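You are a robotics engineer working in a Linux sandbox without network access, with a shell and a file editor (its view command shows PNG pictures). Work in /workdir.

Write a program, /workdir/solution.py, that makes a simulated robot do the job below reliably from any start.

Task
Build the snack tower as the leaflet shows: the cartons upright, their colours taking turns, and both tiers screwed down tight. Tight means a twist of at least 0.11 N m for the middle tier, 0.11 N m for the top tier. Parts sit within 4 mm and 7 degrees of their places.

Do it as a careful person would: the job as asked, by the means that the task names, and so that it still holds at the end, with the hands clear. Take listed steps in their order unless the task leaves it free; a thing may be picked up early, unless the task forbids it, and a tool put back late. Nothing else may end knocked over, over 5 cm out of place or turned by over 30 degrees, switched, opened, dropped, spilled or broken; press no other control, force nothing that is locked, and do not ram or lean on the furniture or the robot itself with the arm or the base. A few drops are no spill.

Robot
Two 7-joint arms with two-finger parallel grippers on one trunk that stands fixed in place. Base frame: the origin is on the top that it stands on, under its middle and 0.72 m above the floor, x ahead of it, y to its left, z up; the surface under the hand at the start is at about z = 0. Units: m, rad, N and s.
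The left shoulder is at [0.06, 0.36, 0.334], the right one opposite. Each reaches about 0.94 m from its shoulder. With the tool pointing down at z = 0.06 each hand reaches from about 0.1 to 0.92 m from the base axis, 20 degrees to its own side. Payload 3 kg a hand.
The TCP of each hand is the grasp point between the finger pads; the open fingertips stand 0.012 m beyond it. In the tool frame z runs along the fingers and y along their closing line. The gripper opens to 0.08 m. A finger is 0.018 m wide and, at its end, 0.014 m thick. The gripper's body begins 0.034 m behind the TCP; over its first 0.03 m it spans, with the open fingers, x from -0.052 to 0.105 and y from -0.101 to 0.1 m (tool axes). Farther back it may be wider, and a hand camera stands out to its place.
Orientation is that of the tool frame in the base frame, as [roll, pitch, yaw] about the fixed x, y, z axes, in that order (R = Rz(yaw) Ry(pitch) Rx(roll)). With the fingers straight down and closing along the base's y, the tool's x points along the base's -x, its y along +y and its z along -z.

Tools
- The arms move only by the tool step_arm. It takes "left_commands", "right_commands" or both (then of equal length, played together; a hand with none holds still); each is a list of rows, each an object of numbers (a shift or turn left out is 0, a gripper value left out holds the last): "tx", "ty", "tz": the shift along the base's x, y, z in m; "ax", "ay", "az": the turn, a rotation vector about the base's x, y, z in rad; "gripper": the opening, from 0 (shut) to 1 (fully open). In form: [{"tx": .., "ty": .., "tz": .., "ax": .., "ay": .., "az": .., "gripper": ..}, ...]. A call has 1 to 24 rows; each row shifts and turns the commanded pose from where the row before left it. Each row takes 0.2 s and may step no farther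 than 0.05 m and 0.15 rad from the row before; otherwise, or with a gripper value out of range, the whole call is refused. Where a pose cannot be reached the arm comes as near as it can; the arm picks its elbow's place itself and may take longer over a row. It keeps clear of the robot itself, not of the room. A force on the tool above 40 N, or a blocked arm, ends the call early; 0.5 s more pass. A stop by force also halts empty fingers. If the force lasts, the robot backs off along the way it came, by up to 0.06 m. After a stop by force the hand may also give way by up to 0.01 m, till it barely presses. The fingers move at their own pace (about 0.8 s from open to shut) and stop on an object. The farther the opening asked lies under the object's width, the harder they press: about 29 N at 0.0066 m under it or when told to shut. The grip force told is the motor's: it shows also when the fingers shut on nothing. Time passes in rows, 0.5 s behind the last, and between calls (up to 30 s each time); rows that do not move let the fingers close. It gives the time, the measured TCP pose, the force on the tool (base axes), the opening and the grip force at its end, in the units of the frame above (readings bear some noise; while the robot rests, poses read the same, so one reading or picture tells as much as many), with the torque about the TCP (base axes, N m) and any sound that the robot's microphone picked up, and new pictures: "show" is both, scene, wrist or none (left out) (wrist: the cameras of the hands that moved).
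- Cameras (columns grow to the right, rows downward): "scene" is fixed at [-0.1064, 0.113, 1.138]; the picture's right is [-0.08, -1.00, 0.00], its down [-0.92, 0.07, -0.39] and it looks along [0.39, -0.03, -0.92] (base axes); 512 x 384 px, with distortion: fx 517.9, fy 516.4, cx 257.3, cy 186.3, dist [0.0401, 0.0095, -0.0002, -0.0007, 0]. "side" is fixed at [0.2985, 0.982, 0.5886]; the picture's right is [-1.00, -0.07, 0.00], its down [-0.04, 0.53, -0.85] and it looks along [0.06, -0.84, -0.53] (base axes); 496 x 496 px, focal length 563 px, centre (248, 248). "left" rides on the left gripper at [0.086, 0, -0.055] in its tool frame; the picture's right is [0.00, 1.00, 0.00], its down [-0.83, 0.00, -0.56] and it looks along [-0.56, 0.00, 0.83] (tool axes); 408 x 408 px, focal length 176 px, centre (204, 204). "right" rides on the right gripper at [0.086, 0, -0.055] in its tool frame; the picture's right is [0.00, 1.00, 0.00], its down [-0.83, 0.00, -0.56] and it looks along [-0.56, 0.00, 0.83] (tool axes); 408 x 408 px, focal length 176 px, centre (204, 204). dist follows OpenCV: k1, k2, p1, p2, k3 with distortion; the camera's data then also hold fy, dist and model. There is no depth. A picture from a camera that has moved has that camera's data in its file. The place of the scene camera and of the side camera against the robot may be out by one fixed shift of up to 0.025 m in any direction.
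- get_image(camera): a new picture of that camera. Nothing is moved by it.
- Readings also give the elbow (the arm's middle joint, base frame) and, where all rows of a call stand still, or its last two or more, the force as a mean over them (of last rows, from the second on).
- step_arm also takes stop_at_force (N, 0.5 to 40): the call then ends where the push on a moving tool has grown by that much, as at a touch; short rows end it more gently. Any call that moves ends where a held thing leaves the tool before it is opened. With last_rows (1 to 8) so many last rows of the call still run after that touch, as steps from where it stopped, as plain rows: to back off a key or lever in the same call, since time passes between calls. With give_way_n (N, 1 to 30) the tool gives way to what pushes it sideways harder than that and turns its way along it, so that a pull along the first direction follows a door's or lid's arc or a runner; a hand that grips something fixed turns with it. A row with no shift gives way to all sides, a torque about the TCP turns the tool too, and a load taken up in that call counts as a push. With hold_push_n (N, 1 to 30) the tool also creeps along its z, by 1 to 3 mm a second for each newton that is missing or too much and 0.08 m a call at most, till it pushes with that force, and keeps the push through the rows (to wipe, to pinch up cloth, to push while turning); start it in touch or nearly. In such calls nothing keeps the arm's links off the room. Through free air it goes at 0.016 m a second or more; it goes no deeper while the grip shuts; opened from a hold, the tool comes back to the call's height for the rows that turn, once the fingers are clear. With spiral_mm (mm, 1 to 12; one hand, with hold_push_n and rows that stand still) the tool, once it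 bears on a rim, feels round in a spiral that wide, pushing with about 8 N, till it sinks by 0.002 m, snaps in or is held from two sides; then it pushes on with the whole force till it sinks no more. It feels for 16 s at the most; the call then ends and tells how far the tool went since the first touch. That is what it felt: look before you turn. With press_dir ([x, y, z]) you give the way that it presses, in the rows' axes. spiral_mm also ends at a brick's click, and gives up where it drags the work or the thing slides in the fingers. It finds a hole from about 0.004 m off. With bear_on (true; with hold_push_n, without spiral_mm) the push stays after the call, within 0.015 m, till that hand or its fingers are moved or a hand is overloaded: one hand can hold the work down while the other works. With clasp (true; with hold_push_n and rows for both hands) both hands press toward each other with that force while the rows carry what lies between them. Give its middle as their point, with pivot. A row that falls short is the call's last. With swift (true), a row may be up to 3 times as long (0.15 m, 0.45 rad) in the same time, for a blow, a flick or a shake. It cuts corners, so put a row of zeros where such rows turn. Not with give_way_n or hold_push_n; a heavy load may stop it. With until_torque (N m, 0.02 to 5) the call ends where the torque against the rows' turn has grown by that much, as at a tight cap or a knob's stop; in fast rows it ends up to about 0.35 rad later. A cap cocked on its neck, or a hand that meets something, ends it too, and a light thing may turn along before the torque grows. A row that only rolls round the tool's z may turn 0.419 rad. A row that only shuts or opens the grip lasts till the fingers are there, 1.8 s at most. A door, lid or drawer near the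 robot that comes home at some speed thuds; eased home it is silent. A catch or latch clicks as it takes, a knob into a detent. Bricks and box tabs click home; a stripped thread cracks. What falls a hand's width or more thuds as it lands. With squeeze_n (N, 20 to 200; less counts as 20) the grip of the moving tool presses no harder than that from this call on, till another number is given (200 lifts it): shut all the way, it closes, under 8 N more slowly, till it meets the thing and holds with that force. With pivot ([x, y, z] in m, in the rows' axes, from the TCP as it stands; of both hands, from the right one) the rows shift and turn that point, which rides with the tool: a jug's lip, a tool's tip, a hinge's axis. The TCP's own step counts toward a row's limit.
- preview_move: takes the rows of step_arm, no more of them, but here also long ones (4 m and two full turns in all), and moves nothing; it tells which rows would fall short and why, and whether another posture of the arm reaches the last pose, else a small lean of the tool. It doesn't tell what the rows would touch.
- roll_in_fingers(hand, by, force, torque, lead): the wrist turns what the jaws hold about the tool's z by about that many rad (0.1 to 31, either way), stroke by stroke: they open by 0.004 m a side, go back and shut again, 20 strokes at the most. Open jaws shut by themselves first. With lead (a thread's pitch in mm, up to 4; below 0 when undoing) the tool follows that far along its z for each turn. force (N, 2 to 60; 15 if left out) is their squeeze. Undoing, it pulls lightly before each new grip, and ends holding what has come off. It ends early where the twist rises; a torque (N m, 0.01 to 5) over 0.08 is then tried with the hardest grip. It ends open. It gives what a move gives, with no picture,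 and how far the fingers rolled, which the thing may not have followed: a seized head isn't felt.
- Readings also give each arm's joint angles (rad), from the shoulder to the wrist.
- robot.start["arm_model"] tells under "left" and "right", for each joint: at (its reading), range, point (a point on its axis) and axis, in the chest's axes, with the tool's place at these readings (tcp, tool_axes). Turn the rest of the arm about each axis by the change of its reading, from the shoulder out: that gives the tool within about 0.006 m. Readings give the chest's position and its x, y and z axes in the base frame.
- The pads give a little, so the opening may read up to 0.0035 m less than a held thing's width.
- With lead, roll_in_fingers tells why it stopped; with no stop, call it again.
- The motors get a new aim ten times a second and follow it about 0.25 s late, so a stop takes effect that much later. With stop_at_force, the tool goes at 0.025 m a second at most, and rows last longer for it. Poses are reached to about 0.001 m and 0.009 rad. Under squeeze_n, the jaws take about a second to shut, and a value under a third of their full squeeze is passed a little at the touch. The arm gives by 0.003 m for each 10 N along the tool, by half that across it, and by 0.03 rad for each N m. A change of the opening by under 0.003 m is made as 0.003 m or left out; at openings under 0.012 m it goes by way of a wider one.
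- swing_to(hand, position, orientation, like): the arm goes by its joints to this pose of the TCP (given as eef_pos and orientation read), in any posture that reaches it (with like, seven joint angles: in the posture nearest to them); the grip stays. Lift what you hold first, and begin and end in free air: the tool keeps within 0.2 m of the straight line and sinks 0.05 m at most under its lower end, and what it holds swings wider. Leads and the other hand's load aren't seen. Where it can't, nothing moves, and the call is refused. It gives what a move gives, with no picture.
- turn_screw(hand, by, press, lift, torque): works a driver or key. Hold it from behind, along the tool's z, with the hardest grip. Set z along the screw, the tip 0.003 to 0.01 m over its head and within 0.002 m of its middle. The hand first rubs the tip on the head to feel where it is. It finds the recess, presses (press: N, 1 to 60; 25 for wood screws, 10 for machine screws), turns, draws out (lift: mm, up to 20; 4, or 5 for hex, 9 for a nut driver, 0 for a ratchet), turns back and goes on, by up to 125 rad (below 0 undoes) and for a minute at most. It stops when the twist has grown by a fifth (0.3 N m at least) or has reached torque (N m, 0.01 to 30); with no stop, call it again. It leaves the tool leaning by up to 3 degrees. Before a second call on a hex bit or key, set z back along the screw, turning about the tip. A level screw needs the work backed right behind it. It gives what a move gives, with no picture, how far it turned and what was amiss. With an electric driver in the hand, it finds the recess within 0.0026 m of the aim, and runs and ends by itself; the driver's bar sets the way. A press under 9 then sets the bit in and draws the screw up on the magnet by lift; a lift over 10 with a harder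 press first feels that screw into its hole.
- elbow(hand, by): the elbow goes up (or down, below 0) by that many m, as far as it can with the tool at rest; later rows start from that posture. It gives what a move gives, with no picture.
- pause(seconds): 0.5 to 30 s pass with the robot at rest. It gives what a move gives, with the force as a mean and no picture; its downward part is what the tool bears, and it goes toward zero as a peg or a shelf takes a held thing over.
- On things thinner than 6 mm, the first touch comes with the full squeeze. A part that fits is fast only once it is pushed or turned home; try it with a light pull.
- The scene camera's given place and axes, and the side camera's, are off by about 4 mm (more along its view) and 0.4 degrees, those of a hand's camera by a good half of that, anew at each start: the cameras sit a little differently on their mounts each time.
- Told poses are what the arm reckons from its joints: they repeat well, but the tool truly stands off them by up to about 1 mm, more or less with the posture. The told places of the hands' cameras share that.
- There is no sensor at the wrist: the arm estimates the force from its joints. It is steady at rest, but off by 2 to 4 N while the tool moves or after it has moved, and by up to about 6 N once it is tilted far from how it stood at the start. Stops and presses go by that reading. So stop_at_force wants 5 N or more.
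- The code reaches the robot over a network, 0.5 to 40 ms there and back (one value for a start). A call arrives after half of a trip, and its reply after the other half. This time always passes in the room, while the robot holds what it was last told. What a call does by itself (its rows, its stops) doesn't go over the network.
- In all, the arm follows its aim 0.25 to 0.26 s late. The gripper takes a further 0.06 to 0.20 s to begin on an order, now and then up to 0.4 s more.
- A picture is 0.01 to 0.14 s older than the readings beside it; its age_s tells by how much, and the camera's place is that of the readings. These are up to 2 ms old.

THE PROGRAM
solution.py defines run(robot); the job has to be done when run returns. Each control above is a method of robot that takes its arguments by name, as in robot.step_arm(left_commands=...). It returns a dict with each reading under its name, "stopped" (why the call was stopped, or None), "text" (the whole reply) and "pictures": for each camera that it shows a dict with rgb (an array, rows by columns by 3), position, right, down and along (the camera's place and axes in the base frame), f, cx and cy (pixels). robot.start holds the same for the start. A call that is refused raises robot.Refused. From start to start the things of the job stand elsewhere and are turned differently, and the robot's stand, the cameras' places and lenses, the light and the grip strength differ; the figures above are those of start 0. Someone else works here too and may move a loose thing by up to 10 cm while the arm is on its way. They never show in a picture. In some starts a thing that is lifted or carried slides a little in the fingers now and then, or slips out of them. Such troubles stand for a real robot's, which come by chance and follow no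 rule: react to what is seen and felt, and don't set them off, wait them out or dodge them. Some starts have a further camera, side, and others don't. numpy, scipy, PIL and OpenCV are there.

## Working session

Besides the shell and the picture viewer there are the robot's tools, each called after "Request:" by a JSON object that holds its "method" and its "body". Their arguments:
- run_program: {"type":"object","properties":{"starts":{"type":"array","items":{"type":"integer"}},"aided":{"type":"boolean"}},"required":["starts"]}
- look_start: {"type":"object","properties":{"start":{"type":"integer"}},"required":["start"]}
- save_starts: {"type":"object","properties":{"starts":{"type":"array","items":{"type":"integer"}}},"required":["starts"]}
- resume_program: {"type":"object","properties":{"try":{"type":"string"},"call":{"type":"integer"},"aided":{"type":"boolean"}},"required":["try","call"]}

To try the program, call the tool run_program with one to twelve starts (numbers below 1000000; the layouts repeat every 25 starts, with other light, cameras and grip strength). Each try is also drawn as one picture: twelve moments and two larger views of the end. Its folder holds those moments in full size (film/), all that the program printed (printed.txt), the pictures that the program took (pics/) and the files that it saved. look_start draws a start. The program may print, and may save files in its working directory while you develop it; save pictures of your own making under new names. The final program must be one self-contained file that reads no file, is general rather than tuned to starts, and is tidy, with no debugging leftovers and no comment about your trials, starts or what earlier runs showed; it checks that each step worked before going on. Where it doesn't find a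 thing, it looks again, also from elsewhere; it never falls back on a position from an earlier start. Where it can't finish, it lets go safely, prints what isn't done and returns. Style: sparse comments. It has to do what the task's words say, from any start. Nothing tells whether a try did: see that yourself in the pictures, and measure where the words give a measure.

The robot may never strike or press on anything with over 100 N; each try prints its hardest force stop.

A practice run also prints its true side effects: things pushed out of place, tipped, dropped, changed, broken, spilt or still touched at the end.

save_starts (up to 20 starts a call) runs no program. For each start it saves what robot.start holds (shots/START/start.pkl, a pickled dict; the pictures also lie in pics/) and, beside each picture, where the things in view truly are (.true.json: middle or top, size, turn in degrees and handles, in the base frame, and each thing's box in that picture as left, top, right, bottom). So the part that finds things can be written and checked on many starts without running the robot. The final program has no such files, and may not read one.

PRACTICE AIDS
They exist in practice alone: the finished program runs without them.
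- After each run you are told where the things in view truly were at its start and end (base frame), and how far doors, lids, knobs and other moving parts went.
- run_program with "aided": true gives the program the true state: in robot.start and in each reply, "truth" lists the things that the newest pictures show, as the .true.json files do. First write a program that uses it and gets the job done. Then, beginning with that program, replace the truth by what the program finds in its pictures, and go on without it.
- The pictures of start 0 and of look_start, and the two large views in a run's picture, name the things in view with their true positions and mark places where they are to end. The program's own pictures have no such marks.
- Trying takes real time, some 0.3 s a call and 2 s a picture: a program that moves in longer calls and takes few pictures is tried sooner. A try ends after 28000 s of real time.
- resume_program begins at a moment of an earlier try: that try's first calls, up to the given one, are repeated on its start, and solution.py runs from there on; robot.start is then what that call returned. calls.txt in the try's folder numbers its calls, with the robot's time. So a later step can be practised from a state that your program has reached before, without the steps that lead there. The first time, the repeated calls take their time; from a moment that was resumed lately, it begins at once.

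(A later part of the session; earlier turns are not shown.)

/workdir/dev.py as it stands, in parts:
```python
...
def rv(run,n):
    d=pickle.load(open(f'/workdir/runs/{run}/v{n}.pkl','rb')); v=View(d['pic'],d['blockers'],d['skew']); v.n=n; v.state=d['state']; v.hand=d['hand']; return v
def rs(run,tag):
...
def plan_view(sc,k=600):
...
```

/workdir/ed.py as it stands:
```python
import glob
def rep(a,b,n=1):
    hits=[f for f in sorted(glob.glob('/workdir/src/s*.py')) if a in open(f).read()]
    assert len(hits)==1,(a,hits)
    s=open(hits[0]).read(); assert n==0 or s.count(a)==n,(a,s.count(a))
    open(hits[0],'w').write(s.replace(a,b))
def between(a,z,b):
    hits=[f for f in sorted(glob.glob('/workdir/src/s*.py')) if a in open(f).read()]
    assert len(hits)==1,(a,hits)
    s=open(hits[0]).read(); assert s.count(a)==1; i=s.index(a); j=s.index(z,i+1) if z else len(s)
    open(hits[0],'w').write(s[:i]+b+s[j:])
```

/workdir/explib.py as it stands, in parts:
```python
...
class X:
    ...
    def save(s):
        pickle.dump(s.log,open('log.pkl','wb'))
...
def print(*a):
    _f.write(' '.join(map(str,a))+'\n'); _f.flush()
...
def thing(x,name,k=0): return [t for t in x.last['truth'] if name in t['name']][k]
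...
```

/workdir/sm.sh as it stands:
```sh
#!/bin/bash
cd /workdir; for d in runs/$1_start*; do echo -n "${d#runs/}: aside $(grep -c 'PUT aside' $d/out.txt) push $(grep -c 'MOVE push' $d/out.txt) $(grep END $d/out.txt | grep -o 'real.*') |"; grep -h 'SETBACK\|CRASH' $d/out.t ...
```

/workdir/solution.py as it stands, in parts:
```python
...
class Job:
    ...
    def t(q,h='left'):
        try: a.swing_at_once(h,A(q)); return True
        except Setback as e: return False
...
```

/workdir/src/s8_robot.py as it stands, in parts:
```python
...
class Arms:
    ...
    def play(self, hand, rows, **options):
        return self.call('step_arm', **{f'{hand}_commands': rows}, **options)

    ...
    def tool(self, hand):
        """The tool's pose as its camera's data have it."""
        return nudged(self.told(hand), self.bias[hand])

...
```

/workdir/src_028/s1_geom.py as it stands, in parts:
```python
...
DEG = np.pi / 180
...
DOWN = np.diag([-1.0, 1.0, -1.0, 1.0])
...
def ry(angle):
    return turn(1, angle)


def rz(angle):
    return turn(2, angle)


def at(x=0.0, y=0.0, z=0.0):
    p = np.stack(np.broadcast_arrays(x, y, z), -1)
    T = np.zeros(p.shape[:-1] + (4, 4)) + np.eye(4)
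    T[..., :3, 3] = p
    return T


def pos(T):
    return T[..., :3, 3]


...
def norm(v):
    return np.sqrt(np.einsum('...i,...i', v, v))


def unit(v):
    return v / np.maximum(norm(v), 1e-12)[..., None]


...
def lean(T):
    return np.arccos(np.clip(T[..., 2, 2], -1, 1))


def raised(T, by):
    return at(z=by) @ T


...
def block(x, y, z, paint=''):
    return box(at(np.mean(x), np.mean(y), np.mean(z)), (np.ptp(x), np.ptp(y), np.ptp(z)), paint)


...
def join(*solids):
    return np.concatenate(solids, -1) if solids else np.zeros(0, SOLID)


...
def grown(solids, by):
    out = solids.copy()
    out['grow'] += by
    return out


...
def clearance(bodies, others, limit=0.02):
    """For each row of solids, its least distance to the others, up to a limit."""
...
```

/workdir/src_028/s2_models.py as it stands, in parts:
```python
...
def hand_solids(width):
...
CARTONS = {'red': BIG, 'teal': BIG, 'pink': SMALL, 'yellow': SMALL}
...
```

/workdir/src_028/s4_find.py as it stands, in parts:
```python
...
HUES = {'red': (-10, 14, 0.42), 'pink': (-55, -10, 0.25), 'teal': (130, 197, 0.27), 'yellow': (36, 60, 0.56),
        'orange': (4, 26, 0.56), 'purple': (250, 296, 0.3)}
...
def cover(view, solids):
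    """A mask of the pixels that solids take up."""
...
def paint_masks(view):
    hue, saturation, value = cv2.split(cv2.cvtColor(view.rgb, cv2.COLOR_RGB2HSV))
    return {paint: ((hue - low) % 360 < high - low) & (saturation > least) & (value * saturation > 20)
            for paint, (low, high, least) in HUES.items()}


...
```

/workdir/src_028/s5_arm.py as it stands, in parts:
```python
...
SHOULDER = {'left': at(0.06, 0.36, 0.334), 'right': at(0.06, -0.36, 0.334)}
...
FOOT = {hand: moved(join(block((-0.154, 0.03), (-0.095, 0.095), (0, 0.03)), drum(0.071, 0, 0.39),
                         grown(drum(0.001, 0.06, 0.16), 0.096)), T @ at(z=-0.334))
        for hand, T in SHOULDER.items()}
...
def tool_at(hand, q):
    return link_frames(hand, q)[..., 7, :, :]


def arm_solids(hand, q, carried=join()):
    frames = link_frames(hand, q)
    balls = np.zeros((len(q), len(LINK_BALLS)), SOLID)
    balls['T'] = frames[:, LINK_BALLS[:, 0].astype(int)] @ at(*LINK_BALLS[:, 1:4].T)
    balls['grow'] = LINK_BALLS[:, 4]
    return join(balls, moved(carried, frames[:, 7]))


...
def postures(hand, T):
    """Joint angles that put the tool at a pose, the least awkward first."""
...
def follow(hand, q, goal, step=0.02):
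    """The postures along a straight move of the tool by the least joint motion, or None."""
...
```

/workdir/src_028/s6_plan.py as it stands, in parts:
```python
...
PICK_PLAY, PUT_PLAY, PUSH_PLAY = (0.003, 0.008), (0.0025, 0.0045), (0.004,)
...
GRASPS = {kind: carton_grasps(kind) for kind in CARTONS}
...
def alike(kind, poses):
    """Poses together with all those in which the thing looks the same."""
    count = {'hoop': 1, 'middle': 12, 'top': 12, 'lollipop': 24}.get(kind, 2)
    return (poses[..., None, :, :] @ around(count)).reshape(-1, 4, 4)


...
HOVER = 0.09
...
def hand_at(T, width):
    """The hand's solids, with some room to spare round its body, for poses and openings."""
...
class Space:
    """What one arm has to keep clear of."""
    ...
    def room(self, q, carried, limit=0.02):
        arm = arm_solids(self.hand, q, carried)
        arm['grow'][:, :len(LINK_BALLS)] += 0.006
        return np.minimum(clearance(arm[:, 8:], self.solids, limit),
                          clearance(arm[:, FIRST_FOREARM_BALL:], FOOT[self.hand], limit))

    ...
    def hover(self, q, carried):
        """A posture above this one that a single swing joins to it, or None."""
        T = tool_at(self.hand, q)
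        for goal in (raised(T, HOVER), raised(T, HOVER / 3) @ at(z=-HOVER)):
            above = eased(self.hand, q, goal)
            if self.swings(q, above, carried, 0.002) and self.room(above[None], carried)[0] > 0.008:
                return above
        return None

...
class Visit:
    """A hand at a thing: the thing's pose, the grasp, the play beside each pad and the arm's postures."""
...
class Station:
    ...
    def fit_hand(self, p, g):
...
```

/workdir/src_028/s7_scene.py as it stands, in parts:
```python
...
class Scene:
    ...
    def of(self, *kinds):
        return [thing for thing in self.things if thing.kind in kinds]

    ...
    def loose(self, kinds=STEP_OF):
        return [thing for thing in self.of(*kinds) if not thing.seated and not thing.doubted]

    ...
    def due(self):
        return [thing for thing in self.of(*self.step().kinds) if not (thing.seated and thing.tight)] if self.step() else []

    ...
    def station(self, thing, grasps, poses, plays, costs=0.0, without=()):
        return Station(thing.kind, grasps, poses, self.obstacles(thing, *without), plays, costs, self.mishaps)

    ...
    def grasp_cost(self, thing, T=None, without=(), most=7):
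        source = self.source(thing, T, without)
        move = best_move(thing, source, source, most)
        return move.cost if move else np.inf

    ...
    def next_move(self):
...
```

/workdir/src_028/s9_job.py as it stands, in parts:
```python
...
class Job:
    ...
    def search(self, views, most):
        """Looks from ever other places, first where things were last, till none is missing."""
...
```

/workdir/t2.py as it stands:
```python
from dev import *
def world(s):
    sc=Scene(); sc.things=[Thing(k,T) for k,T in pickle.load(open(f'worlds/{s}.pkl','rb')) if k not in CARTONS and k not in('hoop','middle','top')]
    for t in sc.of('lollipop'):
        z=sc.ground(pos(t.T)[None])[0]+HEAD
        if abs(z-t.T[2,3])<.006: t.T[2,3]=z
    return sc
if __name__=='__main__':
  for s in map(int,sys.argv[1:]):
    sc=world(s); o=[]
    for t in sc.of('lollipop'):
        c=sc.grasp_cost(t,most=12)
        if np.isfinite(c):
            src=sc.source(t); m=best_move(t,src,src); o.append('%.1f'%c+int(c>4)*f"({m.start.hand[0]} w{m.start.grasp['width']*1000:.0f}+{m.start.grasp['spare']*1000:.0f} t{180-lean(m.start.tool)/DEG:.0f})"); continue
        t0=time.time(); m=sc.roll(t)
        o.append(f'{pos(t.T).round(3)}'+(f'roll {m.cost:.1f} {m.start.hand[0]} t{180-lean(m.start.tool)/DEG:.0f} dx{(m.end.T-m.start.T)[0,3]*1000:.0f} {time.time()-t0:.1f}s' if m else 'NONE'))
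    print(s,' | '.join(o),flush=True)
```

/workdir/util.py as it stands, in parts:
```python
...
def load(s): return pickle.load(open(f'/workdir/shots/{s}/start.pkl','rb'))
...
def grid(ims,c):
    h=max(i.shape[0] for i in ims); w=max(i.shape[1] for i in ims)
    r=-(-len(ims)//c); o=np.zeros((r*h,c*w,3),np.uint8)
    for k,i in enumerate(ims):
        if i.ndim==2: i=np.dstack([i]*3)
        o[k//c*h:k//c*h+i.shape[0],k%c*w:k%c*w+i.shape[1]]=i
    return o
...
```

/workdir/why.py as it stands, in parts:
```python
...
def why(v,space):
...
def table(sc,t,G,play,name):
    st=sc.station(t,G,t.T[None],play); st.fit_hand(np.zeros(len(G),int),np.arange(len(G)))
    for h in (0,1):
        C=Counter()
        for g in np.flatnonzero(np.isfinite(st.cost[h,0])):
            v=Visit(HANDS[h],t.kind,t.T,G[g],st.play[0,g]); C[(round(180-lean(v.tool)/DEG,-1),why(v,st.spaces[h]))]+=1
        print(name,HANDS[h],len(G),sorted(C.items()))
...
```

View /workdir/v/a.png

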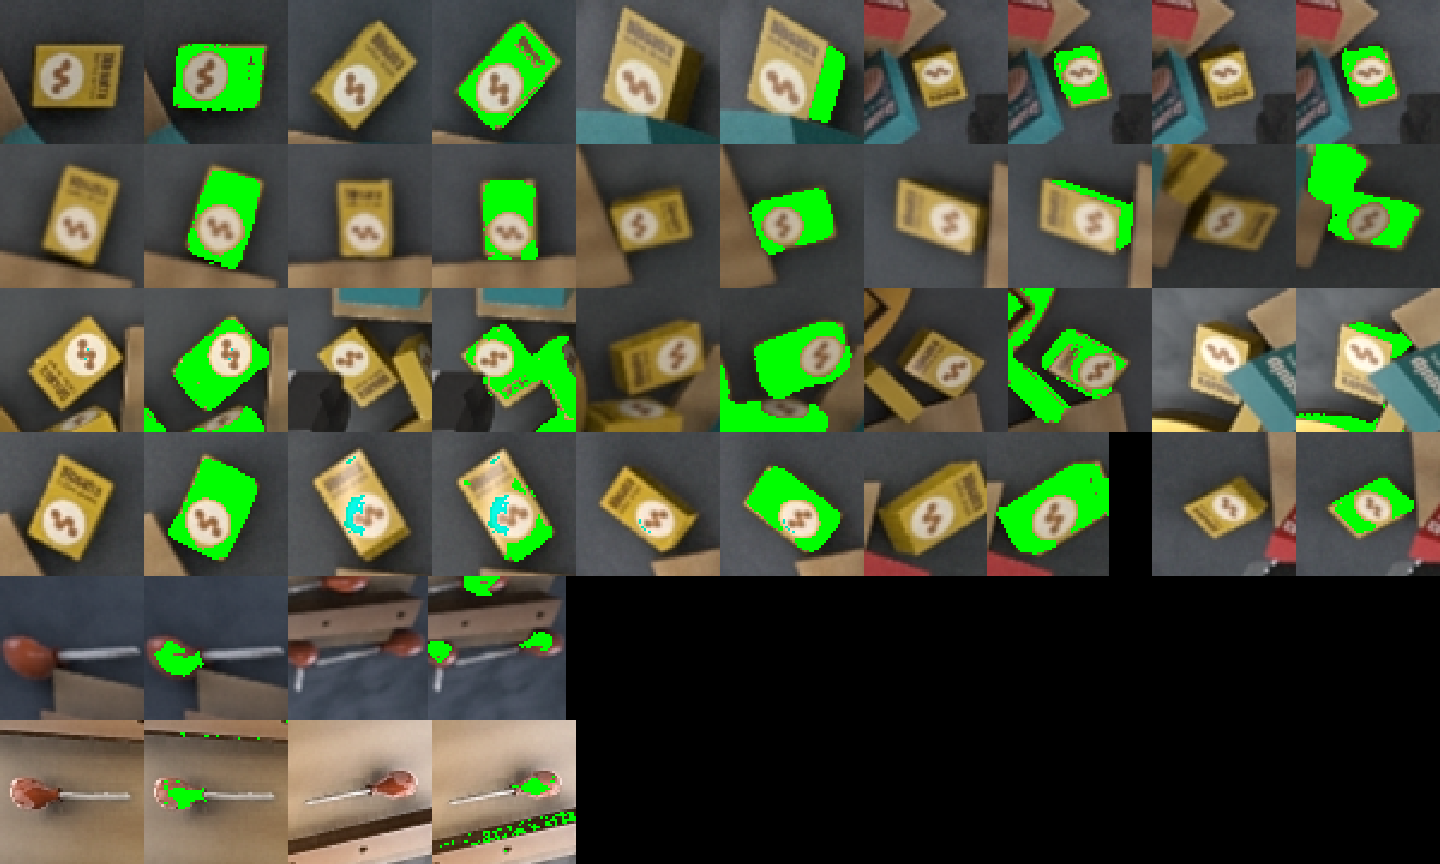

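```bash
cd /workdir && export OMP_NUM_THREADS=1 && grep -n "paint_masks" src/*.py && python - <<'E'
from ed import *
between("def paint_masks(view):","def paint_volume",'''def paint_masks(view, strictness=1.0):
    hue, saturation, value = cv2.split(cv2.cvtColor(view.rgb, cv2.COLOR_RGB2HSV))
    vivid = value * saturation > 20 * strictness ** 2
    return {paint: vivid & ((hue - low) % 360 < high - low) & (saturation > least * strictness)
            for paint, (low, high, least) in HUES.items()}


def filled(mask, outline=lambda contour: contour):
    mask = cv2.morphologyEx(np.uint8(mask), cv2.MORPH_CLOSE, np.ones((5, 5)))
    for contour in cv2.findContours(mask, cv2.RETR_EXTERNAL, cv2.CHAIN_APPROX_SIMPLE)[0]:
        cv2.fillPoly(mask, [outline(contour)], 1)
    return mask


''')
between("        masks = paint_masks(view)\n        own","        images.append",'''        masks, new = paint_masks(view), ~cover(view, grown(others[others['paint'] == paint], 0.002))
        own, faint = filled(masks[paint] & new), filled(paint_masks(view, 0.68)[paint] & new, cv2.convexHull)
        unsure = faint | np.any(list(masks.values()), 0) | cover(view, others[others['paint'] == 'beige'])
        unsure = cv2.morphologyEx(unsure, cv2.MORPH_CLOSE, np.ones((9, 9))) | cv2.dilate(own, np.ones((5, 5)))
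''')
E
cp o1.txt o1.old; cp o2.txt o2.old
(python tp.py 0 > o1.txt 2>&1 & python tp.py 1 > o2.txt 2>&1; wait); cat o1.txt o2.txt
```

```text
src/s4_find.py:166:def paint_masks(view):
src/s4_find.py:177:        masks = paint_masks(view)
005_start4 12s q0 0.56 {} {}
005_start6 14s q0 0.59 {'lollipop': 1} {'lollipop': 1} hoop[0.489, -0.56, 0.017] d14 a-0 q0.79 lollipop[0.346, -0.623, 0.007] d143 a1 q0.73
005_start9 13s q0 0.74 {} {} hoop[0.519, -0.438, 0.019] d5 a0 q0.78
005_start11 13s q0 0.62 {'teal': 1} {}
006_start12 12s q0 0.59 {} {}
006_start18 17s q0 0.60 {} {}
006_start23 12s q0 0.62 {} {} pink[0.257, 0.519, 0.036] d2 a4 q0.66
022_start8 14s q0 0.50 {'teal': 2} {}
025_start12 13s q0 0.59 {} {}
025_start3 13s q0 0.52 {} {}
027_start32 18s q0 0.72 {'lollipop': 2} {'lollipop': 1} lollipop[0.159, -0.518, 0.007] d97 a1 q0.90 lollipop[0.325, -0.529, 0.046] d36 a31 q0.61
028_start56 18s q0 0.71 {'yellow': 2, 'lollipop': 2} {'lollipop': 2} hoop[0.489, -0.56, 0.017] d16 a-2 q0.69 lollipop[0.323, -0.481, 0.015] d156 a14 q0.89 lollipop[0.346, -0.623, 0.007] d249 a14 q0.89
028_start59 13s q0 0.63 {} {} hoop[0.519, -0.438, 0.019] d5 a0 q0.80
028_start65 14s q0 0.52 {} {}
028_start76 15s q0 0.65 {'lollipop': 1} {'lollipop': 1} lollipop[0.226, -0.556, 0.007] d58 a-9 q0.88
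004_start1 17s q0 0.58 {} {}
004_start3 14s q0 0.59 {} {}
005_start7 13s q0 0.56 {} {} yellow[0.449, 0.3, 0.036] d1 a4 q0.65 lollipop[0.324, -0.53, 0.046] d11 a14 q0.77
006_start8 11s q0 0.63 {} {} lollipop[0.327, -0.479, 0.01] d7 a12 q0.76
022_start12 15s q0 0.61 {'lollipop': 1} {'lollipop': 1} lollipop[0.184, -0.294, 0.007] d104 a-2 q0.86
022_start2 13s q0 0.53 {} {}
025_start11 13s q0 0.60 {'teal': 1} {}
027_start36 14s q0 0.68 {'teal': 1} {}
027_start41 13s q0 0.54 {} {}
028_start57 14s q0 0.73 {} {} lollipop[0.325, -0.529, 0.046] d8 a7 q0.68
028_start61 14s q0 0.64 {'teal': 1} {}
```

```bash
cd /workdir && export OMP_NUM_THREADS=1 && for d in runs/028_start*; do echo -n "$d: "; grep -h 'swin.*STOP' $d/out.txt | wc -l; done | tr '\n' ' '; echo; grep -h -B3 'fell short' runs/028_start*/out.txt | cut -c1-170 | head -40; ./sm.sh 028
```

```text
runs/028_start53: 0 runs/028_start54: 0 runs/028_start55: 2 runs/028_start56: 3 runs/028_start57: 0 runs/028_start59: 0 runs/028_start61: 0 runs/028_start65: 0 runs/028_start66: 0 runs/028_start71: 73 runs/028_start75: 0 runs/028_start76: 0 
  look v61 0.1s red q0.91 d(-0.0 0.0 -0.1|0.0 -0.2 0.1) err(-0.2 0.4 0.1) tilt 80.6/81;
   177 252.7 step l n2 by(9.8 0.5 -14.5|0.9 -2.6 1.1) e(-1.5 0.2 2.6|0.0 0.7 -0.2) F[0.6, 1.7, 0.7] Tz 0.13 z133.7 w64.2 
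   178 253.4 step l n2 by(4.7 0.6 -21.4|1.2 -1.6 1.2) e(-4.8 -0.6 21.5|-1.2 1.6 -1.2) F[0.5, 1.7, 0.7] Tz 0.14 z133.8 w64.2 
SETBACK a swing fell short
--
  look v62 0.1s red q0.90 d(-0.1 -0.2 -0.0|0.2 -0.0 0.1) err(-0.4 0.2 0.0) tilt 80.5/81;
   181 256.6 step l n2 by(9.9 0.4 -14.6|1.0 -2.6 1.1) e(-1.1 -0.7 1.9|-0.1 0.6 0.0) F[-0.3, 1.8, 2.3] Tz -0.09 z133.2 w64.2 
   182 257.3 step l n2 by(4.4 1.2 -20.7|1.3 -1.4 1.0) e(-4.4 -0.9 20.7|-1.3 1.4 -1.0) F[-0.4, 1.9, 2.1] Tz -0.08 z133.2 w64.2 
SETBACK a swing fell short
--
  look v77 0.1s teal q0.61 d(0.4 4.2 -0.4|-0.3 0.5 -0.1) err(0.1 -0.1 -0.5) tilt 89.9/90;
   234 323.9 step l n3 by(8.1 -1.3 -25.9|2.5 -0.9 0.4) e(-0.2 0.3 0.6|0.1 -0.2 0.0) F[-2.4, -0.7, 1.0] Tz 0.23 z126.0 w54.4 
   235 324.7 step l n2 by(0.8 1.4 -14.3|1.5 0.6 0.2) e(-0.7 -1.4 14.4|-1.5 -0.6 -0.2) F[-2.3, -0.8, 1.0] Tz 0.22 z126.1 w54.4 
SETBACK a swing fell short
028_start53: aside 2 push 0 real 3721 cpu 74 | 1 the grasp missed 1 the stick did not go in 5 things are not where they were 1 raceback (most recent call last): 
028_start54: aside 2 push 0 real 598 cpu 56 |
028_start55: aside 8 push 0 real 1968 cpu 78 | 3 it did not go in 1 stopped (left hand): the held th 1 stopped (right hand): the held t 1 the stick did not go in 14 things are not where they were 
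028_start56: aside 2 push 0 real 1981 cpu 55 | 2 a swing fell short 1 stopped (left hand): the held th 2 stopped (right hand): the held t 1 things are not where they were 1 raceback (most recent call last): 
028_start57: aside 3 push 0 real 1831 cpu 70 | 3 it did not go in 1 it hangs otherwise than thought 4 things are not where they were 
028_start59: aside 4 push 6 real 1151 cpu 205 | 1 a swing fell short 2 no free way 4 things are not where they were 
028_start61: aside 5 push 0 real 2034 cpu 82 | 3 it did not go in 3 the stick did not go in 5 things are not where they were 
028_start65: aside 7 push 2 real 1908 cpu 82 | 3 things are not where they were 
028_start66: aside 7 push 0 real 2662 cpu 137 | 10 it did not go in 1 the grasp missed 2 the stick did not go in 3 things are not where they were 
028_start71: aside 9 push 0 real 4468 cpu 872 | 2 no room for the fingers 1 stopped (left hand): the arm was 72 stopped (left hand): the force o 5 the fingers met something 8 things are not where they were 
028_start75: aside 4 push 0 real 1520 cpu 49 | 1 things are not where they were 
028_start76: aside 4 push 0 real 1755 cpu 72 | 9 it did not go in 7 things are not where they were 
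```

```bash
cd /workdir && export OMP_NUM_THREADS=1 && grep -n -B9 -A1 'fell short' runs/028_start56/out.txt | cut -c1-190 | head -14;  grep -n -B8 'fell short' runs/028_start59/out.txt | cut -c1-190 | head -5; python - <<'E'
import re,glob,numpy as np
Q=[]
for f in glob.glob('/workdir/runs/0[12]*/out.txt'):
    for l in open(f):
        m=re.search(r'swin (\w) dq (\S+) .* q\[(.*?)\]',l)
        if m and 'STOP' not in l: Q.append([float(x) for x in m[3].split()]+[float(m[2])])
Q=np.array(Q); print(len(Q))
np.set_printoptions(linewidth=200)
print('rows |q5|, cols q6'); e6=np.arange(-.6,1.3,.2); print(e6.round(1))
for a in np.arange(0,3,.3):
    s=(np.abs(Q[:,4])>=a)&(np.abs(Q[:,4])<a+.3); print(round(a,1),np.histogram(Q[s,5],e6-.01)[0])
E
```

```text
184- SEATED teal (1.2 -0.6 -0.1|0.2 -0.2 0.3)
185-MOVE aside red[0.284 0.333 0.026] lean 81 -> [0.5   0.388 0.044] lean 0 left cost 3.1 w48 tilt 21/60 [0.8s] real 505
186-   172 245.7 swin r dq 0.01 e(0.1 0.7 -0.6) q[-0.  -0.6  0.   1.8  0.   1.6 -1.8] z685.6 w31.5 
187-   173 248.2 swin l dq 0.06 e(-0.3 0.7 -0.6) q[-1.  -0.2  0.8  2.4 -1.3  0.6  0.7] z352.4 w57.3 
188-   174 250.8 swin l dq 0.10 e(-0.4 -0.2 -0.2) q[-2.2  0.2  1.6  2.9 -2.6 -0.4  1. ] z145.6 w57.3 
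189-   175 251.7 step l n1 g64.0 e(0.1 0.0 0.0|0.0 0.0 0.0) F[-0.9, 1.7, 1.4] Tz 0.21 z145.6 w64.2 
190-  look v61 0.1s red q0.91 d(-0.0 0.0 -0.1|0.0 -0.2 0.1) err(-0.2 0.4 0.1) tilt 80.6/81;
191-   177 252.7 step l n2 by(9.8 0.5 -14.5|0.9 -2.6 1.1) e(-1.5 0.2 2.6|0.0 0.7 -0.2) F[0.6, 1.7, 0.7] Tz 0.13 z133.7 w64.2 
192-   178 253.4 step l n2 by(4.7 0.6 -21.4|1.2 -1.6 1.2) e(-4.8 -0.6 21.5|-1.2 1.6 -1.2) F[0.5, 1.7, 0.7] Tz 0.14 z133.8 w64.2 
193:SETBACK a swing fell short
194-MOVE aside red[0.284 0.333 0.026] lean 81 -> [0.5   0.388 0.044] lean 0 left cost 4.5 w48 tilt 21/60 [1.2s] real 522
195-   179 255.5 swin l dq 0.10 e(0.1 0.2 -0.2) q[-2.2  0.2  1.6  2.9 -2.6 -0.4  1. ] z145.9 w64.2 
196-  look v62 0.1s red q0.90 d(-0.1 -0.2 -0.0|0.2 -0.0 0.1) err(-0.4 0.2 0.0) tilt 80.5/81;
197-   181 256.6 step l n2 by(9.9 0.4 -14.6|1.0 -2.6 1.1) e(-1.1 -0.7 1.9|-0.1 0.6 0.0) F[-0.3, 1.8, 2.3] Tz -0.09 z133.2 w64.2 
252-   228 314.3 swin l dq 0.01 e(-0.0 0.6 -0.5) q[ 0.  -0.4 -0.   2.3 -0.   1.2 -0.6] z383.4 w31.3 
253-   229 316.8 swin l dq 0.01 e(-0.0 0.1 0.3) q[ 0.9 -0.6  0.1  2.6  1.4  0.4 -2. ] z446.8 w31.3 
254-   230 319.3 swin l dq 0.05 e(0.2 0.2 0.0) q[ 1.9 -0.8  0.2  2.9  2.7 -0.5 -3.3] z285.9 w31.3 
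255-   231 321.1 swin l dq 0.01 e(-0.2 -0.1 -0.4) q[ 1.9 -0.2  0.1  2.9  2.7 -0.4 -3.2] z151.3 w31.3 
256-   232 322.0 step l n1 g54.0 e(0.0 0.0 0.0|0.0 0.0 0.0) F[-1.1, -0.6, 1.5] Tz 0.04 z151.3 w54.4 
6241
rows |q5|, cols q6
[-0.6 -0.4 -0.2  0.   0.2  0.4  0.6  0.8  1.   1.2]
0.0 [  0   3   3   9 123 397 576 643 463]
0.3 [  0   0   3   5  45 101 210 228 162]
0.6 [  0   1   1  11  30  33  73  78 108]
0.9 [ 0  1  0  7 12 35 41 46 63]
1.2 [ 0  0  3  8 18 36 49 33 29]
1.5 [ 0  4  9 17  6 11  6 29 18]
1.8 [ 0  8 13 16  5 14 13 16 25]
2.1 [ 1 16 23 16 18 15 18  7  2]
2.4 [17 62 28 16 26  7  9  2  0]
2.7 [30 66  2  1  0  0  0  0  3]
```

```bash
cd /workdir && export OMP_NUM_THREADS=1 && sed -n 176,179p runs/028_start56/calls.txt | cut -c1-400; grep -n "def hand_solids" -A16 src/s2_models.py; cat > t.py <<'E'
from dev import *
import re
def gaps(h,q):
    a=arm_solids(h,q[None],hand_solids(.06))
    return [round(1000*clearance(a[:,s],o,.2)[0]) for s,o in ((slice(16,25),FOOT[h]),(slice(25,None),FOOT[h]),(slice(20,25),a[0,:9]),(slice(25,None),a[0,:9]))]
for run,n,by in (('028_start56',61,(.008,0,-.012)),('028_start59',77,(.008,-.001,-.025))):
    q=np.array(rv(run,n).state['left_joint angles']); q2=follow('left',q,at(*by)@tool_at('left',q)); print(q,gaps('left',q),None if q2 is None else (q2[-1],gaps('left',q2[-1])))
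R=[]
for f in glob.glob('runs/02[2-8]*/v*.pkl'):
    if int(f.split('/v')[1][:-4])%2: continue
    d=pickle.load(open(f,'rb')); h=d['hand']; q=np.array(d['state'][h+'_joint angles'])
    if q[3]>2.7: R.append(gaps(h,q)+list(q.round(2)))
R=np.array(R)
for k in range(4): print(R[np.argsort(R[:,k])[:4]])
print(R[np.argsort(R[:,9])[:8]])
E
python t.py
```

```text
176 251.7 s get_image
177 252.7 s step_arm
178 253.4 s step_arm
179 255.5 s swing_to
61:def hand_solids(width):
62-    finger = join(block((-0.009, 0.009), (0, 0.0145), (-0.006, 0.012)),
63-                  box(at(0, 0.0155, -0.015) @ rx(0.62), (0.021, 0.011, 0.022)),
64-                  block((-0.0105, 0.0105), (0.003, 0.0265), (-0.036, -0.022)))
65-    return join(moved(finger, at(y=width / 2)), moved(finger, rz(np.pi) @ at(y=width / 2)),
66-                block((-0.021, 0.021), (-0.102, 0.102), (-0.11, -0.034)),
67-                block((-0.053, 0.075), (-0.018, 0.018), (-0.1, -0.047)),
68-                block((0.068, 0.106), (-0.022, 0.022), (-0.09, -0.046)),
69-                block((-0.025, 0.025), (-0.095, 0.095), (-0.145, -0.11)),
70-                drum(0.05, -0.16, -0.09))
71-
72-
73-def finger_shape(width, frame):
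74-    lines = np.array([[8.7, 13.5, 9.9, 8.8, 10.0, 10.0], [8.9, 14.4, -4.2, 8.9, 14.3, 8.1],
75-                      [8.9, 9.0, 8.1, 9.0, 9.3, -3.9], [7.0, 8.2, -5.5, -7.2, 8.6, -5.3],
76-                      [10.3, 24.5, -21.5, 8.8, 16.6, -7.0], [10.1, 24.9, -32.2, 10.2, 25.1, -23.4],
77-                      [-9.1, 8.7, -6.9, -10.9, 15.8, -19.1]]).reshape(-1, 2, 3) / 1000 + (0, width / 2, 0)
[-2.215  0.236  1.644  2.869 -2.583 -0.412  1.025] [68, 25, 10, 8] (array([-1.9557,  0.2419,  1.3781,  2.853 , -2.533 , -0.375 ,  0.9558]), [75, 29, 12, 11])
[ 1.888 -0.19   0.148  2.887  2.677 -0.447 -3.199] [54, 25, 74, 53] (array([ 1.8352, -0.1072,  0.2252,  2.9185,  2.5344, -0.3552, -3.0199]), [53, 21, 67, 54])
[[ 26.   129.    15.   104.     1.73  -1.03  -1.19   2.92  -1.21   1.     0.73]
 [ 27.    77.     5.    56.     1.11  -1.06  -0.67   2.93   2.58  -0.16  -1.5 ]
 [ 28.    77.     5.    56.     1.11  -1.06  -0.67   2.93   2.58  -0.16  -1.5 ]
 [ 28.    78.     5.    57.     1.11  -1.05  -0.68   2.92   2.61  -0.15  -1.53]]
[[42.    8.   72.   72.   -0.22  0.33  0.32  2.86  2.44 -0.18  0.6 ]
 [80.    8.   62.   55.    0.39  0.17 -0.78  2.81 -2.61 -0.24 -1.95]
 [43.   11.   62.   49.   -0.23  0.19  0.16  2.92  2.41 -0.05  1.82]
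 [50.   14.   36.   55.   -0.31 -0.06  0.74  2.91  2.74 -0.45  0.89]]
[[28.   77.    5.   56.    1.11 -1.06 -0.67  2.93  2.58 -0.16 -1.5 ]
 [28.   78.    5.   57.    1.11 -1.05 -0.68  2.92  2.61 -0.15 -1.53]
 [27.   77.    5.   56.    1.11 -1.06 -0.67  2.93  2.58 -0.16 -1.5 ]
 [28.   78.    6.   57.    1.11 -1.05 -0.68  2.92  2.62 -0.16 -1.53]]
[[68.   26.   10.    9.   -2.21  0.24  1.65  2.87 -2.59 -0.41  1.04]
 [80.   31.   19.   35.    1.33  0.41 -1.76  2.82 -2.66 -0.45 -1.24]
 [82.   71.   28.   44.   -1.67  0.55  1.66  2.82 -2.5  -0.37  1.06]
 [49.   88.   15.   47.    1.16 -1.19 -0.8   2.92  2.34 -0.29 -1.38]]
[[59.   37.   76.   74.   -0.08 -0.14  0.19  2.88  2.68 -0.48  0.18]
 [55.   34.   72.   72.   -0.1  -0.17  0.19  2.89  2.7  -0.48  0.14]
 [60.   37.   79.   73.    0.46 -0.2   0.25  2.87  2.68 -0.48  0.04]
 [60.   24.   75.   71.    0.03 -0.1   0.23  2.88  2.68 -0.47  0.13]
 [63.   44.   83.   81.    0.53 -0.18  0.21  2.86  2.66 -0.47  0.08]
 [68.   28.   72.   71.   -0.53 -0.    0.45  2.86  2.7  -0.46  0.56]
 [67.   34.   79.   68.   -0.24 -0.03  0.11  2.87  2.67 -0.46  0.3 ]
 [80.   31.   19.   35.    1.33  0.41 -1.76  2.82 -2.66 -0.45 -1.24]]
```

```bash
cd /workdir && export OMP_NUM_THREADS=1 && grep -h "MOVE\|SETBACK" runs/028_start59/out.txt | cut -c1-150 | tail -22; grep -h "MOVE\|SETBACK" runs/028_start54/out.txt | cut -c1-150 | tail -5; cat > t.py <<'E'
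from dev import *
ims=[plan_view(rs(r,t),700)[:,:560] for r,t in (('028_start54','end'),('028_start59','f12'),('028_start59','end'),('m11','end'),('m22','end'),('m24','end'))]
save('a',grid(ims,3))
E
python t.py
```

```text
MOVE seat red[0.38  0.345 0.052] lean 2 -> [0.297 0.009 0.064] lean 0 left cost 0.2 w22 tilt 20/20 [0.1s] real 369
SETBACK things are not where they were
MOVE seat red[0.385 0.345 0.054] lean 7 -> [0.297 0.009 0.064] lean 0 right cost 0.5 w22 tilt 4/10 [0.2s] real 385
SETBACK things are not where they were
MOVE aside red[0.369 0.355 0.031] lean 90 -> [0.58  0.467 0.044] lean 0 left cost 3.6 w22 tilt 10/80 [0.7s] real 413
MOVE seat red[0.581 0.467 0.044] lean 1 -> [0.297 0.009 0.064] lean 0 left cost 0.0 w22 tilt 1/0 [0.1s] real 471
MOVE push teal[0.191 0.272 0.011] lean 89 -> [0.095 0.2   0.011] lean 89 right cost 7.3 w0 tilt 20/20 [4.5s] real 529
MOVE aside teal[0.095 0.2   0.011] lean 91 -> [0.58  0.467 0.044] lean 0 left cost 5.2 w48 tilt 11/80 [0.6s] real 561
SETBACK no free way
MOVE aside teal[0.095 0.2   0.011] lean 91 -> [0.58  0.467 0.044] lean 0 left cost 6.2 w48 tilt 11/80 [0.7s] real 567
SETBACK no free way
MOVE aside teal[0.095 0.2   0.011] lean 91 -> [0.38  0.347 0.019] lean 90 left cost 6.5 w48 tilt 11/10 [0.7s] real 569
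SETBACK a swing fell short
MOVE push teal[0.095 0.204 0.011] lean 90 -> [0.068 0.216 0.011] lean 90 right cost 5.9 w0 tilt 20/20 [15.8s] real 609
MOVE push teal[0.081 0.213 0.011] lean 90 -> [0.051 0.22  0.011] lean 90 left cost 13.3 w0 tilt 44/44 [15.7s] real 690
MOVE push teal[0.062 0.217 0.01 ] lean 90 -> [0.033 0.223 0.01 ] lean 90 left cost 13.8 w0 tilt 44/44 [14.8s] real 766
MOVE push teal[0.057 0.218 0.011] lean 90 -> [0.027 0.224 0.011] lean 90 left cost 15.7 w0 tilt 44/44 [16.8s] real 832
MOVE push teal[0.053 0.219 0.011] lean 90 -> [0.024 0.224 0.011] lean 90 left cost 18.0 w0 tilt 44/44 [17.5s] real 906
MOVE None [16.9s] real 976
MOVE None [16.0s] real 1028
MOVE None [16.6s] real 1086
MOVE None [15.9s] real 1137
MOVE seat red[0.52  0.585 0.044] lean 1 -> [0.31  0.106 0.064] lean 0 left cost 0.1 w22 tilt 1/0 [0.1s] real 459
MOVE None [5.9s] real 511
MOVE None [6.5s] real 539
MOVE None [5.9s] real 564
MOVE None [6.0s] real 589
```

View /workdir/v/a.png

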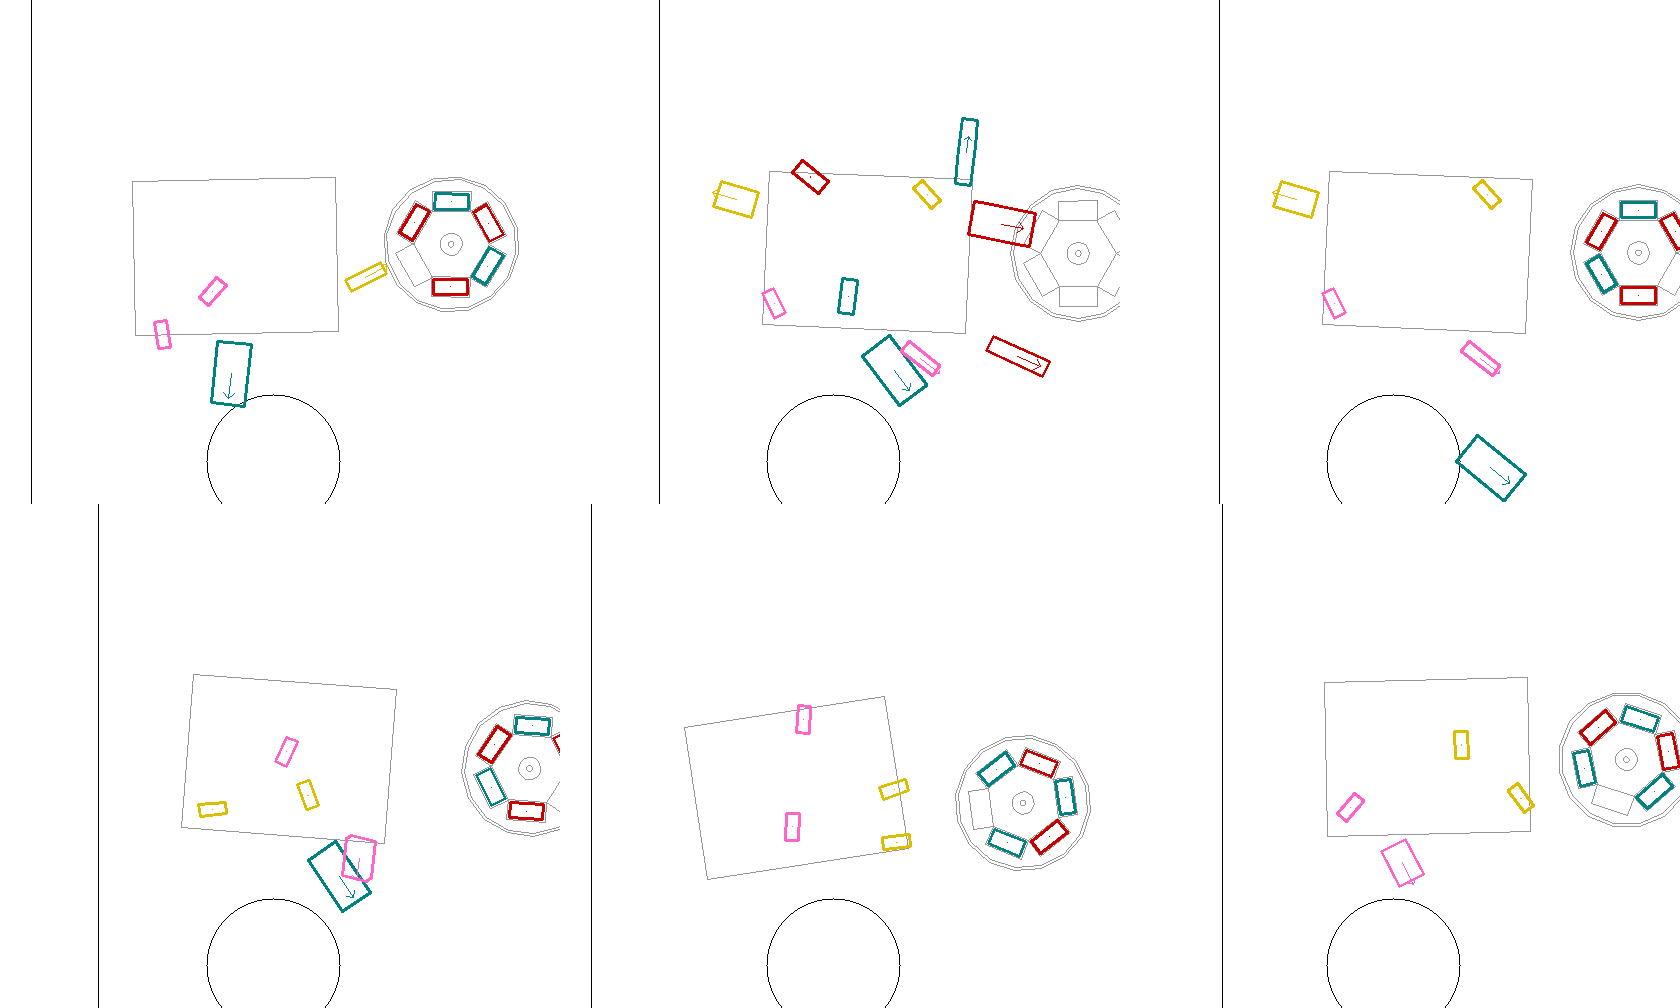

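```bash
cd /workdir && export OMP_NUM_THREADS=1 && cat why.py | cut -c1-250; cat > t.py <<'E'
from why import *
sc=rs('028_start54','end'); t=sc.due()[0]; sc.mishaps=[]
print([(x.kind,pos(x.T).round(3),x.doubted) for x in sc.things if x.kind in CARTONS and not x.seated])
t.doubted=False
near=[o for o in sc.loose() if o is not t]
print(sc.grasp_cost(t,most=30),sc.grasp_cost(t,without=near,most=30))
E
python t.py; grep -n "FOUND\|MOVE" runs/028_start54/out.txt | cut -c1-130 | tail -22 | head -12
```

```text
from t2 import *
from collections import Counter
def why(v,space):
    T, fingers = v.tool, hand_at(np.eye(4), v.opening)
    o = postures(v.hand, T)[:30]
    if not len(o): return 'ik'
    o = o[space.room(o, fingers[6:], 0.003) > 0.001]
    if not len(o): return 'room'
    if v.reach(space): return 'OK'
    q=o[0]
    if space.line(q, T @ v.back, fingers) is None: return 'back'+('K' if follow(v.hand,q,T@v.back) is None else 'C')
    if space.line(q, raised(T, v.lift), fingers) is None: return 'lift'+('K' if follow(v.hand,q,raised(T,v.lift)) is None else 'C')
    return 'hover'
def table(sc,t,G,play,name):
    st=sc.station(t,G,t.T[None],play); st.fit_hand(np.zeros(len(G),int),np.arange(len(G)))
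    for h in (0,1):
        C=Counter()
        for g in np.flatnonzero(np.isfinite(st.cost[h,0])):
            v=Visit(HANDS[h],t.kind,t.T,G[g],st.play[0,g]); C[(round(180-lean(v.tool)/DEG,-1),why(v,st.spaces[h]))]+=1
        print(name,HANDS[h],len(G),sorted(C.items()))
if __name__=='__main__':
  for s in (15,21):
    sc=world(s); t=min(sc.of('lollipop'),key=lambda t:t.T[0,3])
    table(sc,t,lollipop_grasps(t.T,sc.ground),PICK_PLAY,f'{s} grasp')
    for sense in (1,-1):
        way=rz(np.arctan2(t.T[1, 2], t.T[0, 2]) + sense * 96 * DEG)
        if way[0,0]>0: table(sc,t,np.concatenate([roller_poses(t.T,way@ry(sl*DEG)) for sl in (15,25,30,35,40,45,52,58)]),PUSH_PLAY,f'{s} roll')
[('pink', array([0.304, 0.446, 0.036]), False), ('pink', array([0.242, 0.518, 0.036]), False), ('yellow', array([0.324, 0.227, 0.019]), False), ('teal', array([0.186, 0.42 , 0.011]), True)]
inf inf
7: FOUND [11.3s] base[0.37 0.11 0.  ] q0.79 hoop[ 0.48 -0.37  0.01] q0.75 middle[ 0.26 -0.15  0.01] q0.79 top[ 0.51 -0.14  0.01] q
8: FOUND [0.8s] missing {'yellow': 1}
12: FOUND [1.1s] missing {'yellow': 1}
17: FOUND [1.2s] missing {'yellow': 1}
20: FOUND [1.1s] missing {'yellow': 1}
23: FOUND [1.1s] missing {'yellow': 1}
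24:MOVE seat red[0.5   0.295 0.037] lean 50 -> [0.34  0.053 0.064] lean 0 left cost 0.8 w48 tilt 0/50 [0.3s] real 129
48:MOVE seat red[0.411 0.52  0.052] lean 0 -> [0.401 0.052 0.064] lean 0 left cost 0.1 w22 tilt 0/0 [0.2s] real 188
72:MOVE seat teal[0.332 0.519 0.052] lean 0 -> [0.432 0.104 0.064] lean 0 left cost 0.2 w22 tilt 10/10 [0.2s] real 245
99:MOVE seat teal[0.307 0.318 0.052] lean 0 -> [0.34  0.053 0.064] lean 0 right cost 0.4 w22 tilt 0/0 [0.2s] real 299
127:MOVE aside red[0.523 0.507 0.011] lean 89 -> [0.4   0.505 0.019] lean 90 left cost 4.4 w48 tilt 21/20 [1.5s] real 358
153:MOVE seat red[0.399 0.506 0.021] lean 85 -> [0.31  0.106 0.064] lean 0 left cost 2.6 w48 tilt 55/30 [0.5s] real 413
```

```bash
cd /workdir && export OMP_NUM_THREADS=1 && cat t2.py | cut -c1-200 | head -20; cat > t.py <<'E'
from why import *
sc=rs('028_start54','end'); t=sc.due()[0]; sc.mishaps=[]
t.doubted=False
sc.things=[o for o in sc.things if o is t or o not in sc.loose()]
for T in alike(t.kind,t.T):
    t.T=T
    table(sc,t,GRASPS['teal'],PICK_PLAY,'grasp')
# reach map of the left arm near its own foot: radial distance x tilt (toward the foot), both camera sides
for flip in (0,np.pi):
  print('flip',flip,'rows: r; cols: tilt -20..90')
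  for r in np.arange(.12,.27,.01):
    line=''
    for tilt in range(-20,91,10):
        T=at(.06,.36,0)@rz(.3)@at(r,0,.017)@ry(tilt*DEG)@rz(flip)@DOWN
        hand=clearance(hand_at(T[None],[.054]),join(*FOOT.values(),block((-1,1),(-1,1),(-1,0))))[0]>0.001
        o=postures('left',T); sp=Space('left',block((-1,1),(-1,1),(-1,0)))
        line+=' '+('h' if not hand else 'k' if not len(o) else 'r' if sp.room(o,hand_at(np.eye(4),.054)[6:]).max()<.001 else '#')
    print(round(r,2),line)
E
python t.py
```

```text
from dev import *
def world(s):
    sc=Scene(); sc.things=[Thing(k,T) for k,T in pickle.load(open(f'worlds/{s}.pkl','rb')) if k not in CARTONS and k not in('hoop','middle','top')]
    for t in sc.of('lollipop'):
        z=sc.ground(pos(t.T)[None])[0]+HEAD
        if abs(z-t.T[2,3])<.006: t.T[2,3]=z
    return sc
if __name__=='__main__':
  for s in map(int,sys.argv[1:]):
    sc=world(s); o=[]
    for t in sc.of('lollipop'):
        c=sc.grasp_cost(t,most=12)
        if np.isfinite(c):
            src=sc.source(t); m=best_move(t,src,src); o.append('%.1f'%c+int(c>4)*f"({m.start.hand[0]} w{m.start.grasp['width']*1000:.0f}+{m.start.grasp['spare']*1000:.0f} t{180-lean(m.start.tool)/DEG:
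        t0=time.time(); m=sc.roll(t)
        o.append(f'{pos(t.T).round(3)}'+(f'roll {m.cost:.1f} {m.start.hand[0]} t{180-lean(m.start.tool)/DEG:.0f} dx{(m.end.T-m.start.T)[0,3]*1000:.0f} {time.time()-t0:.1f}s' if m else 'NONE'))
    print(s,' | '.join(o),flush=True)
grasp left 908 [((np.float64(30.0), 'hover'), 1), ((np.float64(30.0), 'liftK'), 1), ((np.float64(40.0), 'hover'), 4)]
grasp right 908 []
grasp left 908 [((np.float64(0.0), 'backK'), 6), ((np.float64(10.0), 'hover'), 4), ((np.float64(20.0), 'backK'), 2), ((np.float64(20.0), 'hover'), 4)]
grasp right 908 []
flip 0 rows: r; cols: tilt -20..90
0.12  h h h h h h h h h h h h
0.13  h h h h h h h h h h h h
0.14  h h h h h h h # h h h h
0.15  h h h h h h h # h h h h
0.16  h h h h h h # # h h h h
0.17  h h h h h # # # h h h h
0.18  h h h h h # # # h h h h
0.19  h h h h # # # # h h h h
0.2  h h h # # # # # h h h h
0.21  h h # # # # # # h h h h
0.22  h h # # # # # # h h h h
0.23  h # # # # # # # h h h h
0.24  # # # # # # # # h h h h
0.25  # # # # # # # # h h h h
0.26  # # # # # # # # h h h h
0.27  # # # # # # # # h h h h
flip 3.141592653589793 rows: r; cols: tilt -20..90
0.12  h h h h h h h h h h h h
0.13  h h h h h h h h h h h h
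0.14  h h h h # h h h h h h h
0.15  h h h # # h h h h h h h
0.16  h h # # # h h h h h h h
0.17  h h # # # h h h h h h h
0.18  h k # # # h h h h h h h
0.19  h k # # # h h h h h h h
0.2  h # # # k h h h h h h h
0.21  k # # # # h h h h h h h
0.22  k # # # # h h h h h h h
0.23  k # # # # h h h h h h h
0.24  # # # # # h h h h h h h
0.25  # # # # # h h h h h h h
0.26  # # # # # h h h h h h h
0.27  # # # # # h h h h h h h
```

```bash
cd /workdir && export OMP_NUM_THREADS=1 && python - <<'E'
from ed import *
rep('''        T = tool_at(self.hand, q)
        for goal in (raised(T, HOVER), raised(T, HOVER / 3) @ at(z=-HOVER)):
''','''        T = tool_at(self.hand, q)
        away = at(*0.05 * unit(min((pos(T - shoulder) * (1, 1, 0) for shoulder in SHOULDER.values()), key=norm)))
        for goal in (raised(T, HOVER), raised(T, HOVER / 3) @ at(z=-HOVER), away @ raised(T, HOVER)):
''')
E
cat > t.py <<'E'
from why import *
def mv(m): return 'None' if not m else f"{m.purpose} {m.thing.kind}{pos(m.thing.T).round(3)} -> {pos(m.end.T).round(3)} lean {lean(m.end.T)/DEG:.0f} {m.end.hand} cost {m.cost:.1f} q{m.start.q.round(1)}"
for run,tag,p in (('028_start54','end',None),('028_start59','end',(0.191,0.272)),('m11','end',None)):
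    sc=rs(run,tag); t=sc.due()[0]; sc.mishaps=[]; t.doubted=False
    if p: t.T=min(rs(run,'f12').of('teal'),key=lambda x:norm(pos(x.T)[:2]-p)).T
    t0=time.time(); near=[o for o in sc.loose() if o is not t]
    print(run,mv(sc.next_move()),round(time.time()-t0),sc.grasp_cost(t,most=20),sc.grasp_cost(t,without=near,most=20),[(o.kind,sc.grasp_cost(o,most=20)) for o in near if norm(pos(o.T-t.T))<.1])
E
python t.py
```

```text
028_start54 push teal[0.186 0.42  0.011] -> [0.181 0.449 0.011] lean 90 right cost 14.2 q[ 0.7  1.2  0.8  1.5 -0.5  0.6 -1.8] 4 inf inf []
028_start59 push teal[0.191 0.272 0.011] -> [0.095 0.2   0.011] lean 89 right cost 7.3 q[ 1.   0.9  0.3  1.7  0.2  0.4 -1.2] 4 inf inf [('pink', np.float64(1.9096971571578853))]
m11 None 14 inf inf [('pink', np.float64(0.37574248003893734))]
```

```bash
cd /workdir && export OMP_NUM_THREADS=1 && cat > t.py <<'E'
from why import *
for run,tag,p in (('028_start54','end',None),('028_start59','end',(0.191,0.272)),('m11','end',None)):
    sc=rs(run,tag); t=sc.due()[0]; sc.mishaps=[]; t.doubted=False
    if p: t.T=min(rs(run,'f12').of('teal'),key=lambda x:norm(pos(x.T)[:2]-p)).T
    sc.things=[o for o in sc.things if o is t or o not in sc.loose()]
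    for T in alike(t.kind,t.T):
        t.T=T; G=GRASPS['teal']
        table(sc,t,G,PICK_PLAY,run)
        if run[-2:]!='54': continue
        st=sc.station(t,G,t.T[None],PICK_PLAY); st.fit_hand(np.zeros(len(G),int),np.arange(len(G)))
        for g in np.flatnonzero(np.isfinite(st.cost[0,0]))[::3]:
            v=Visit('left',t.kind,t.T,G[g],st.play[0,g]); sp=st.spaces[0]
            if why(v,sp)=='hover':
                f=hand_at(np.eye(4),v.opening); q=postures('left',v.tool)[0]; e=sp.line(q,v.tool@v.back,f),sp.line(q,raised(v.tool,v.lift),f)
                print(q.round(2),sp.hover(e[0],f) is not None, sp.room(e[1][None],f), sp.room(e[1][None],join(f,v.load)))
E
python t.py | sed 's/np.float64//g'
```

```text
028_start54 left 908 [(((30.0), 'hover'), 1), (((30.0), 'liftK'), 1), (((40.0), 'hover'), 4)]
028_start54 right 908 []
[-0.29  0.25  0.05  2.91 -0.35  0.68  0.01] True [0.0148] [-0.0068]
[-0.53  0.24  0.26  2.91 -0.43  0.72  0.07] True [0.0148] [-0.0068]
028_start54 left 908 [(((0.0), 'backK'), 6), (((10.0), 'hover'), 4), (((20.0), 'backK'), 2), (((20.0), 'hover'), 4)]
028_start54 right 908 []
[-0.45  0.54  0.4   2.66  2.48 -0.41  0.49] True [0.02] [-0.0068]
[-0.4   0.49  0.33  2.76  2.48 -0.33  0.49] True [0.0026] [-0.0068]
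028_start59 left 908 [(((30.0), 'room'), 1), (((40.0), 'liftK'), 2)]
028_start59 right 908 [(((30.0), 'room'), 1)]
028_start59 left 908 []
028_start59 right 908 []
m11 left 908 []
m11 right 908 []
m11 left 908 []
m11 right 908 []
```

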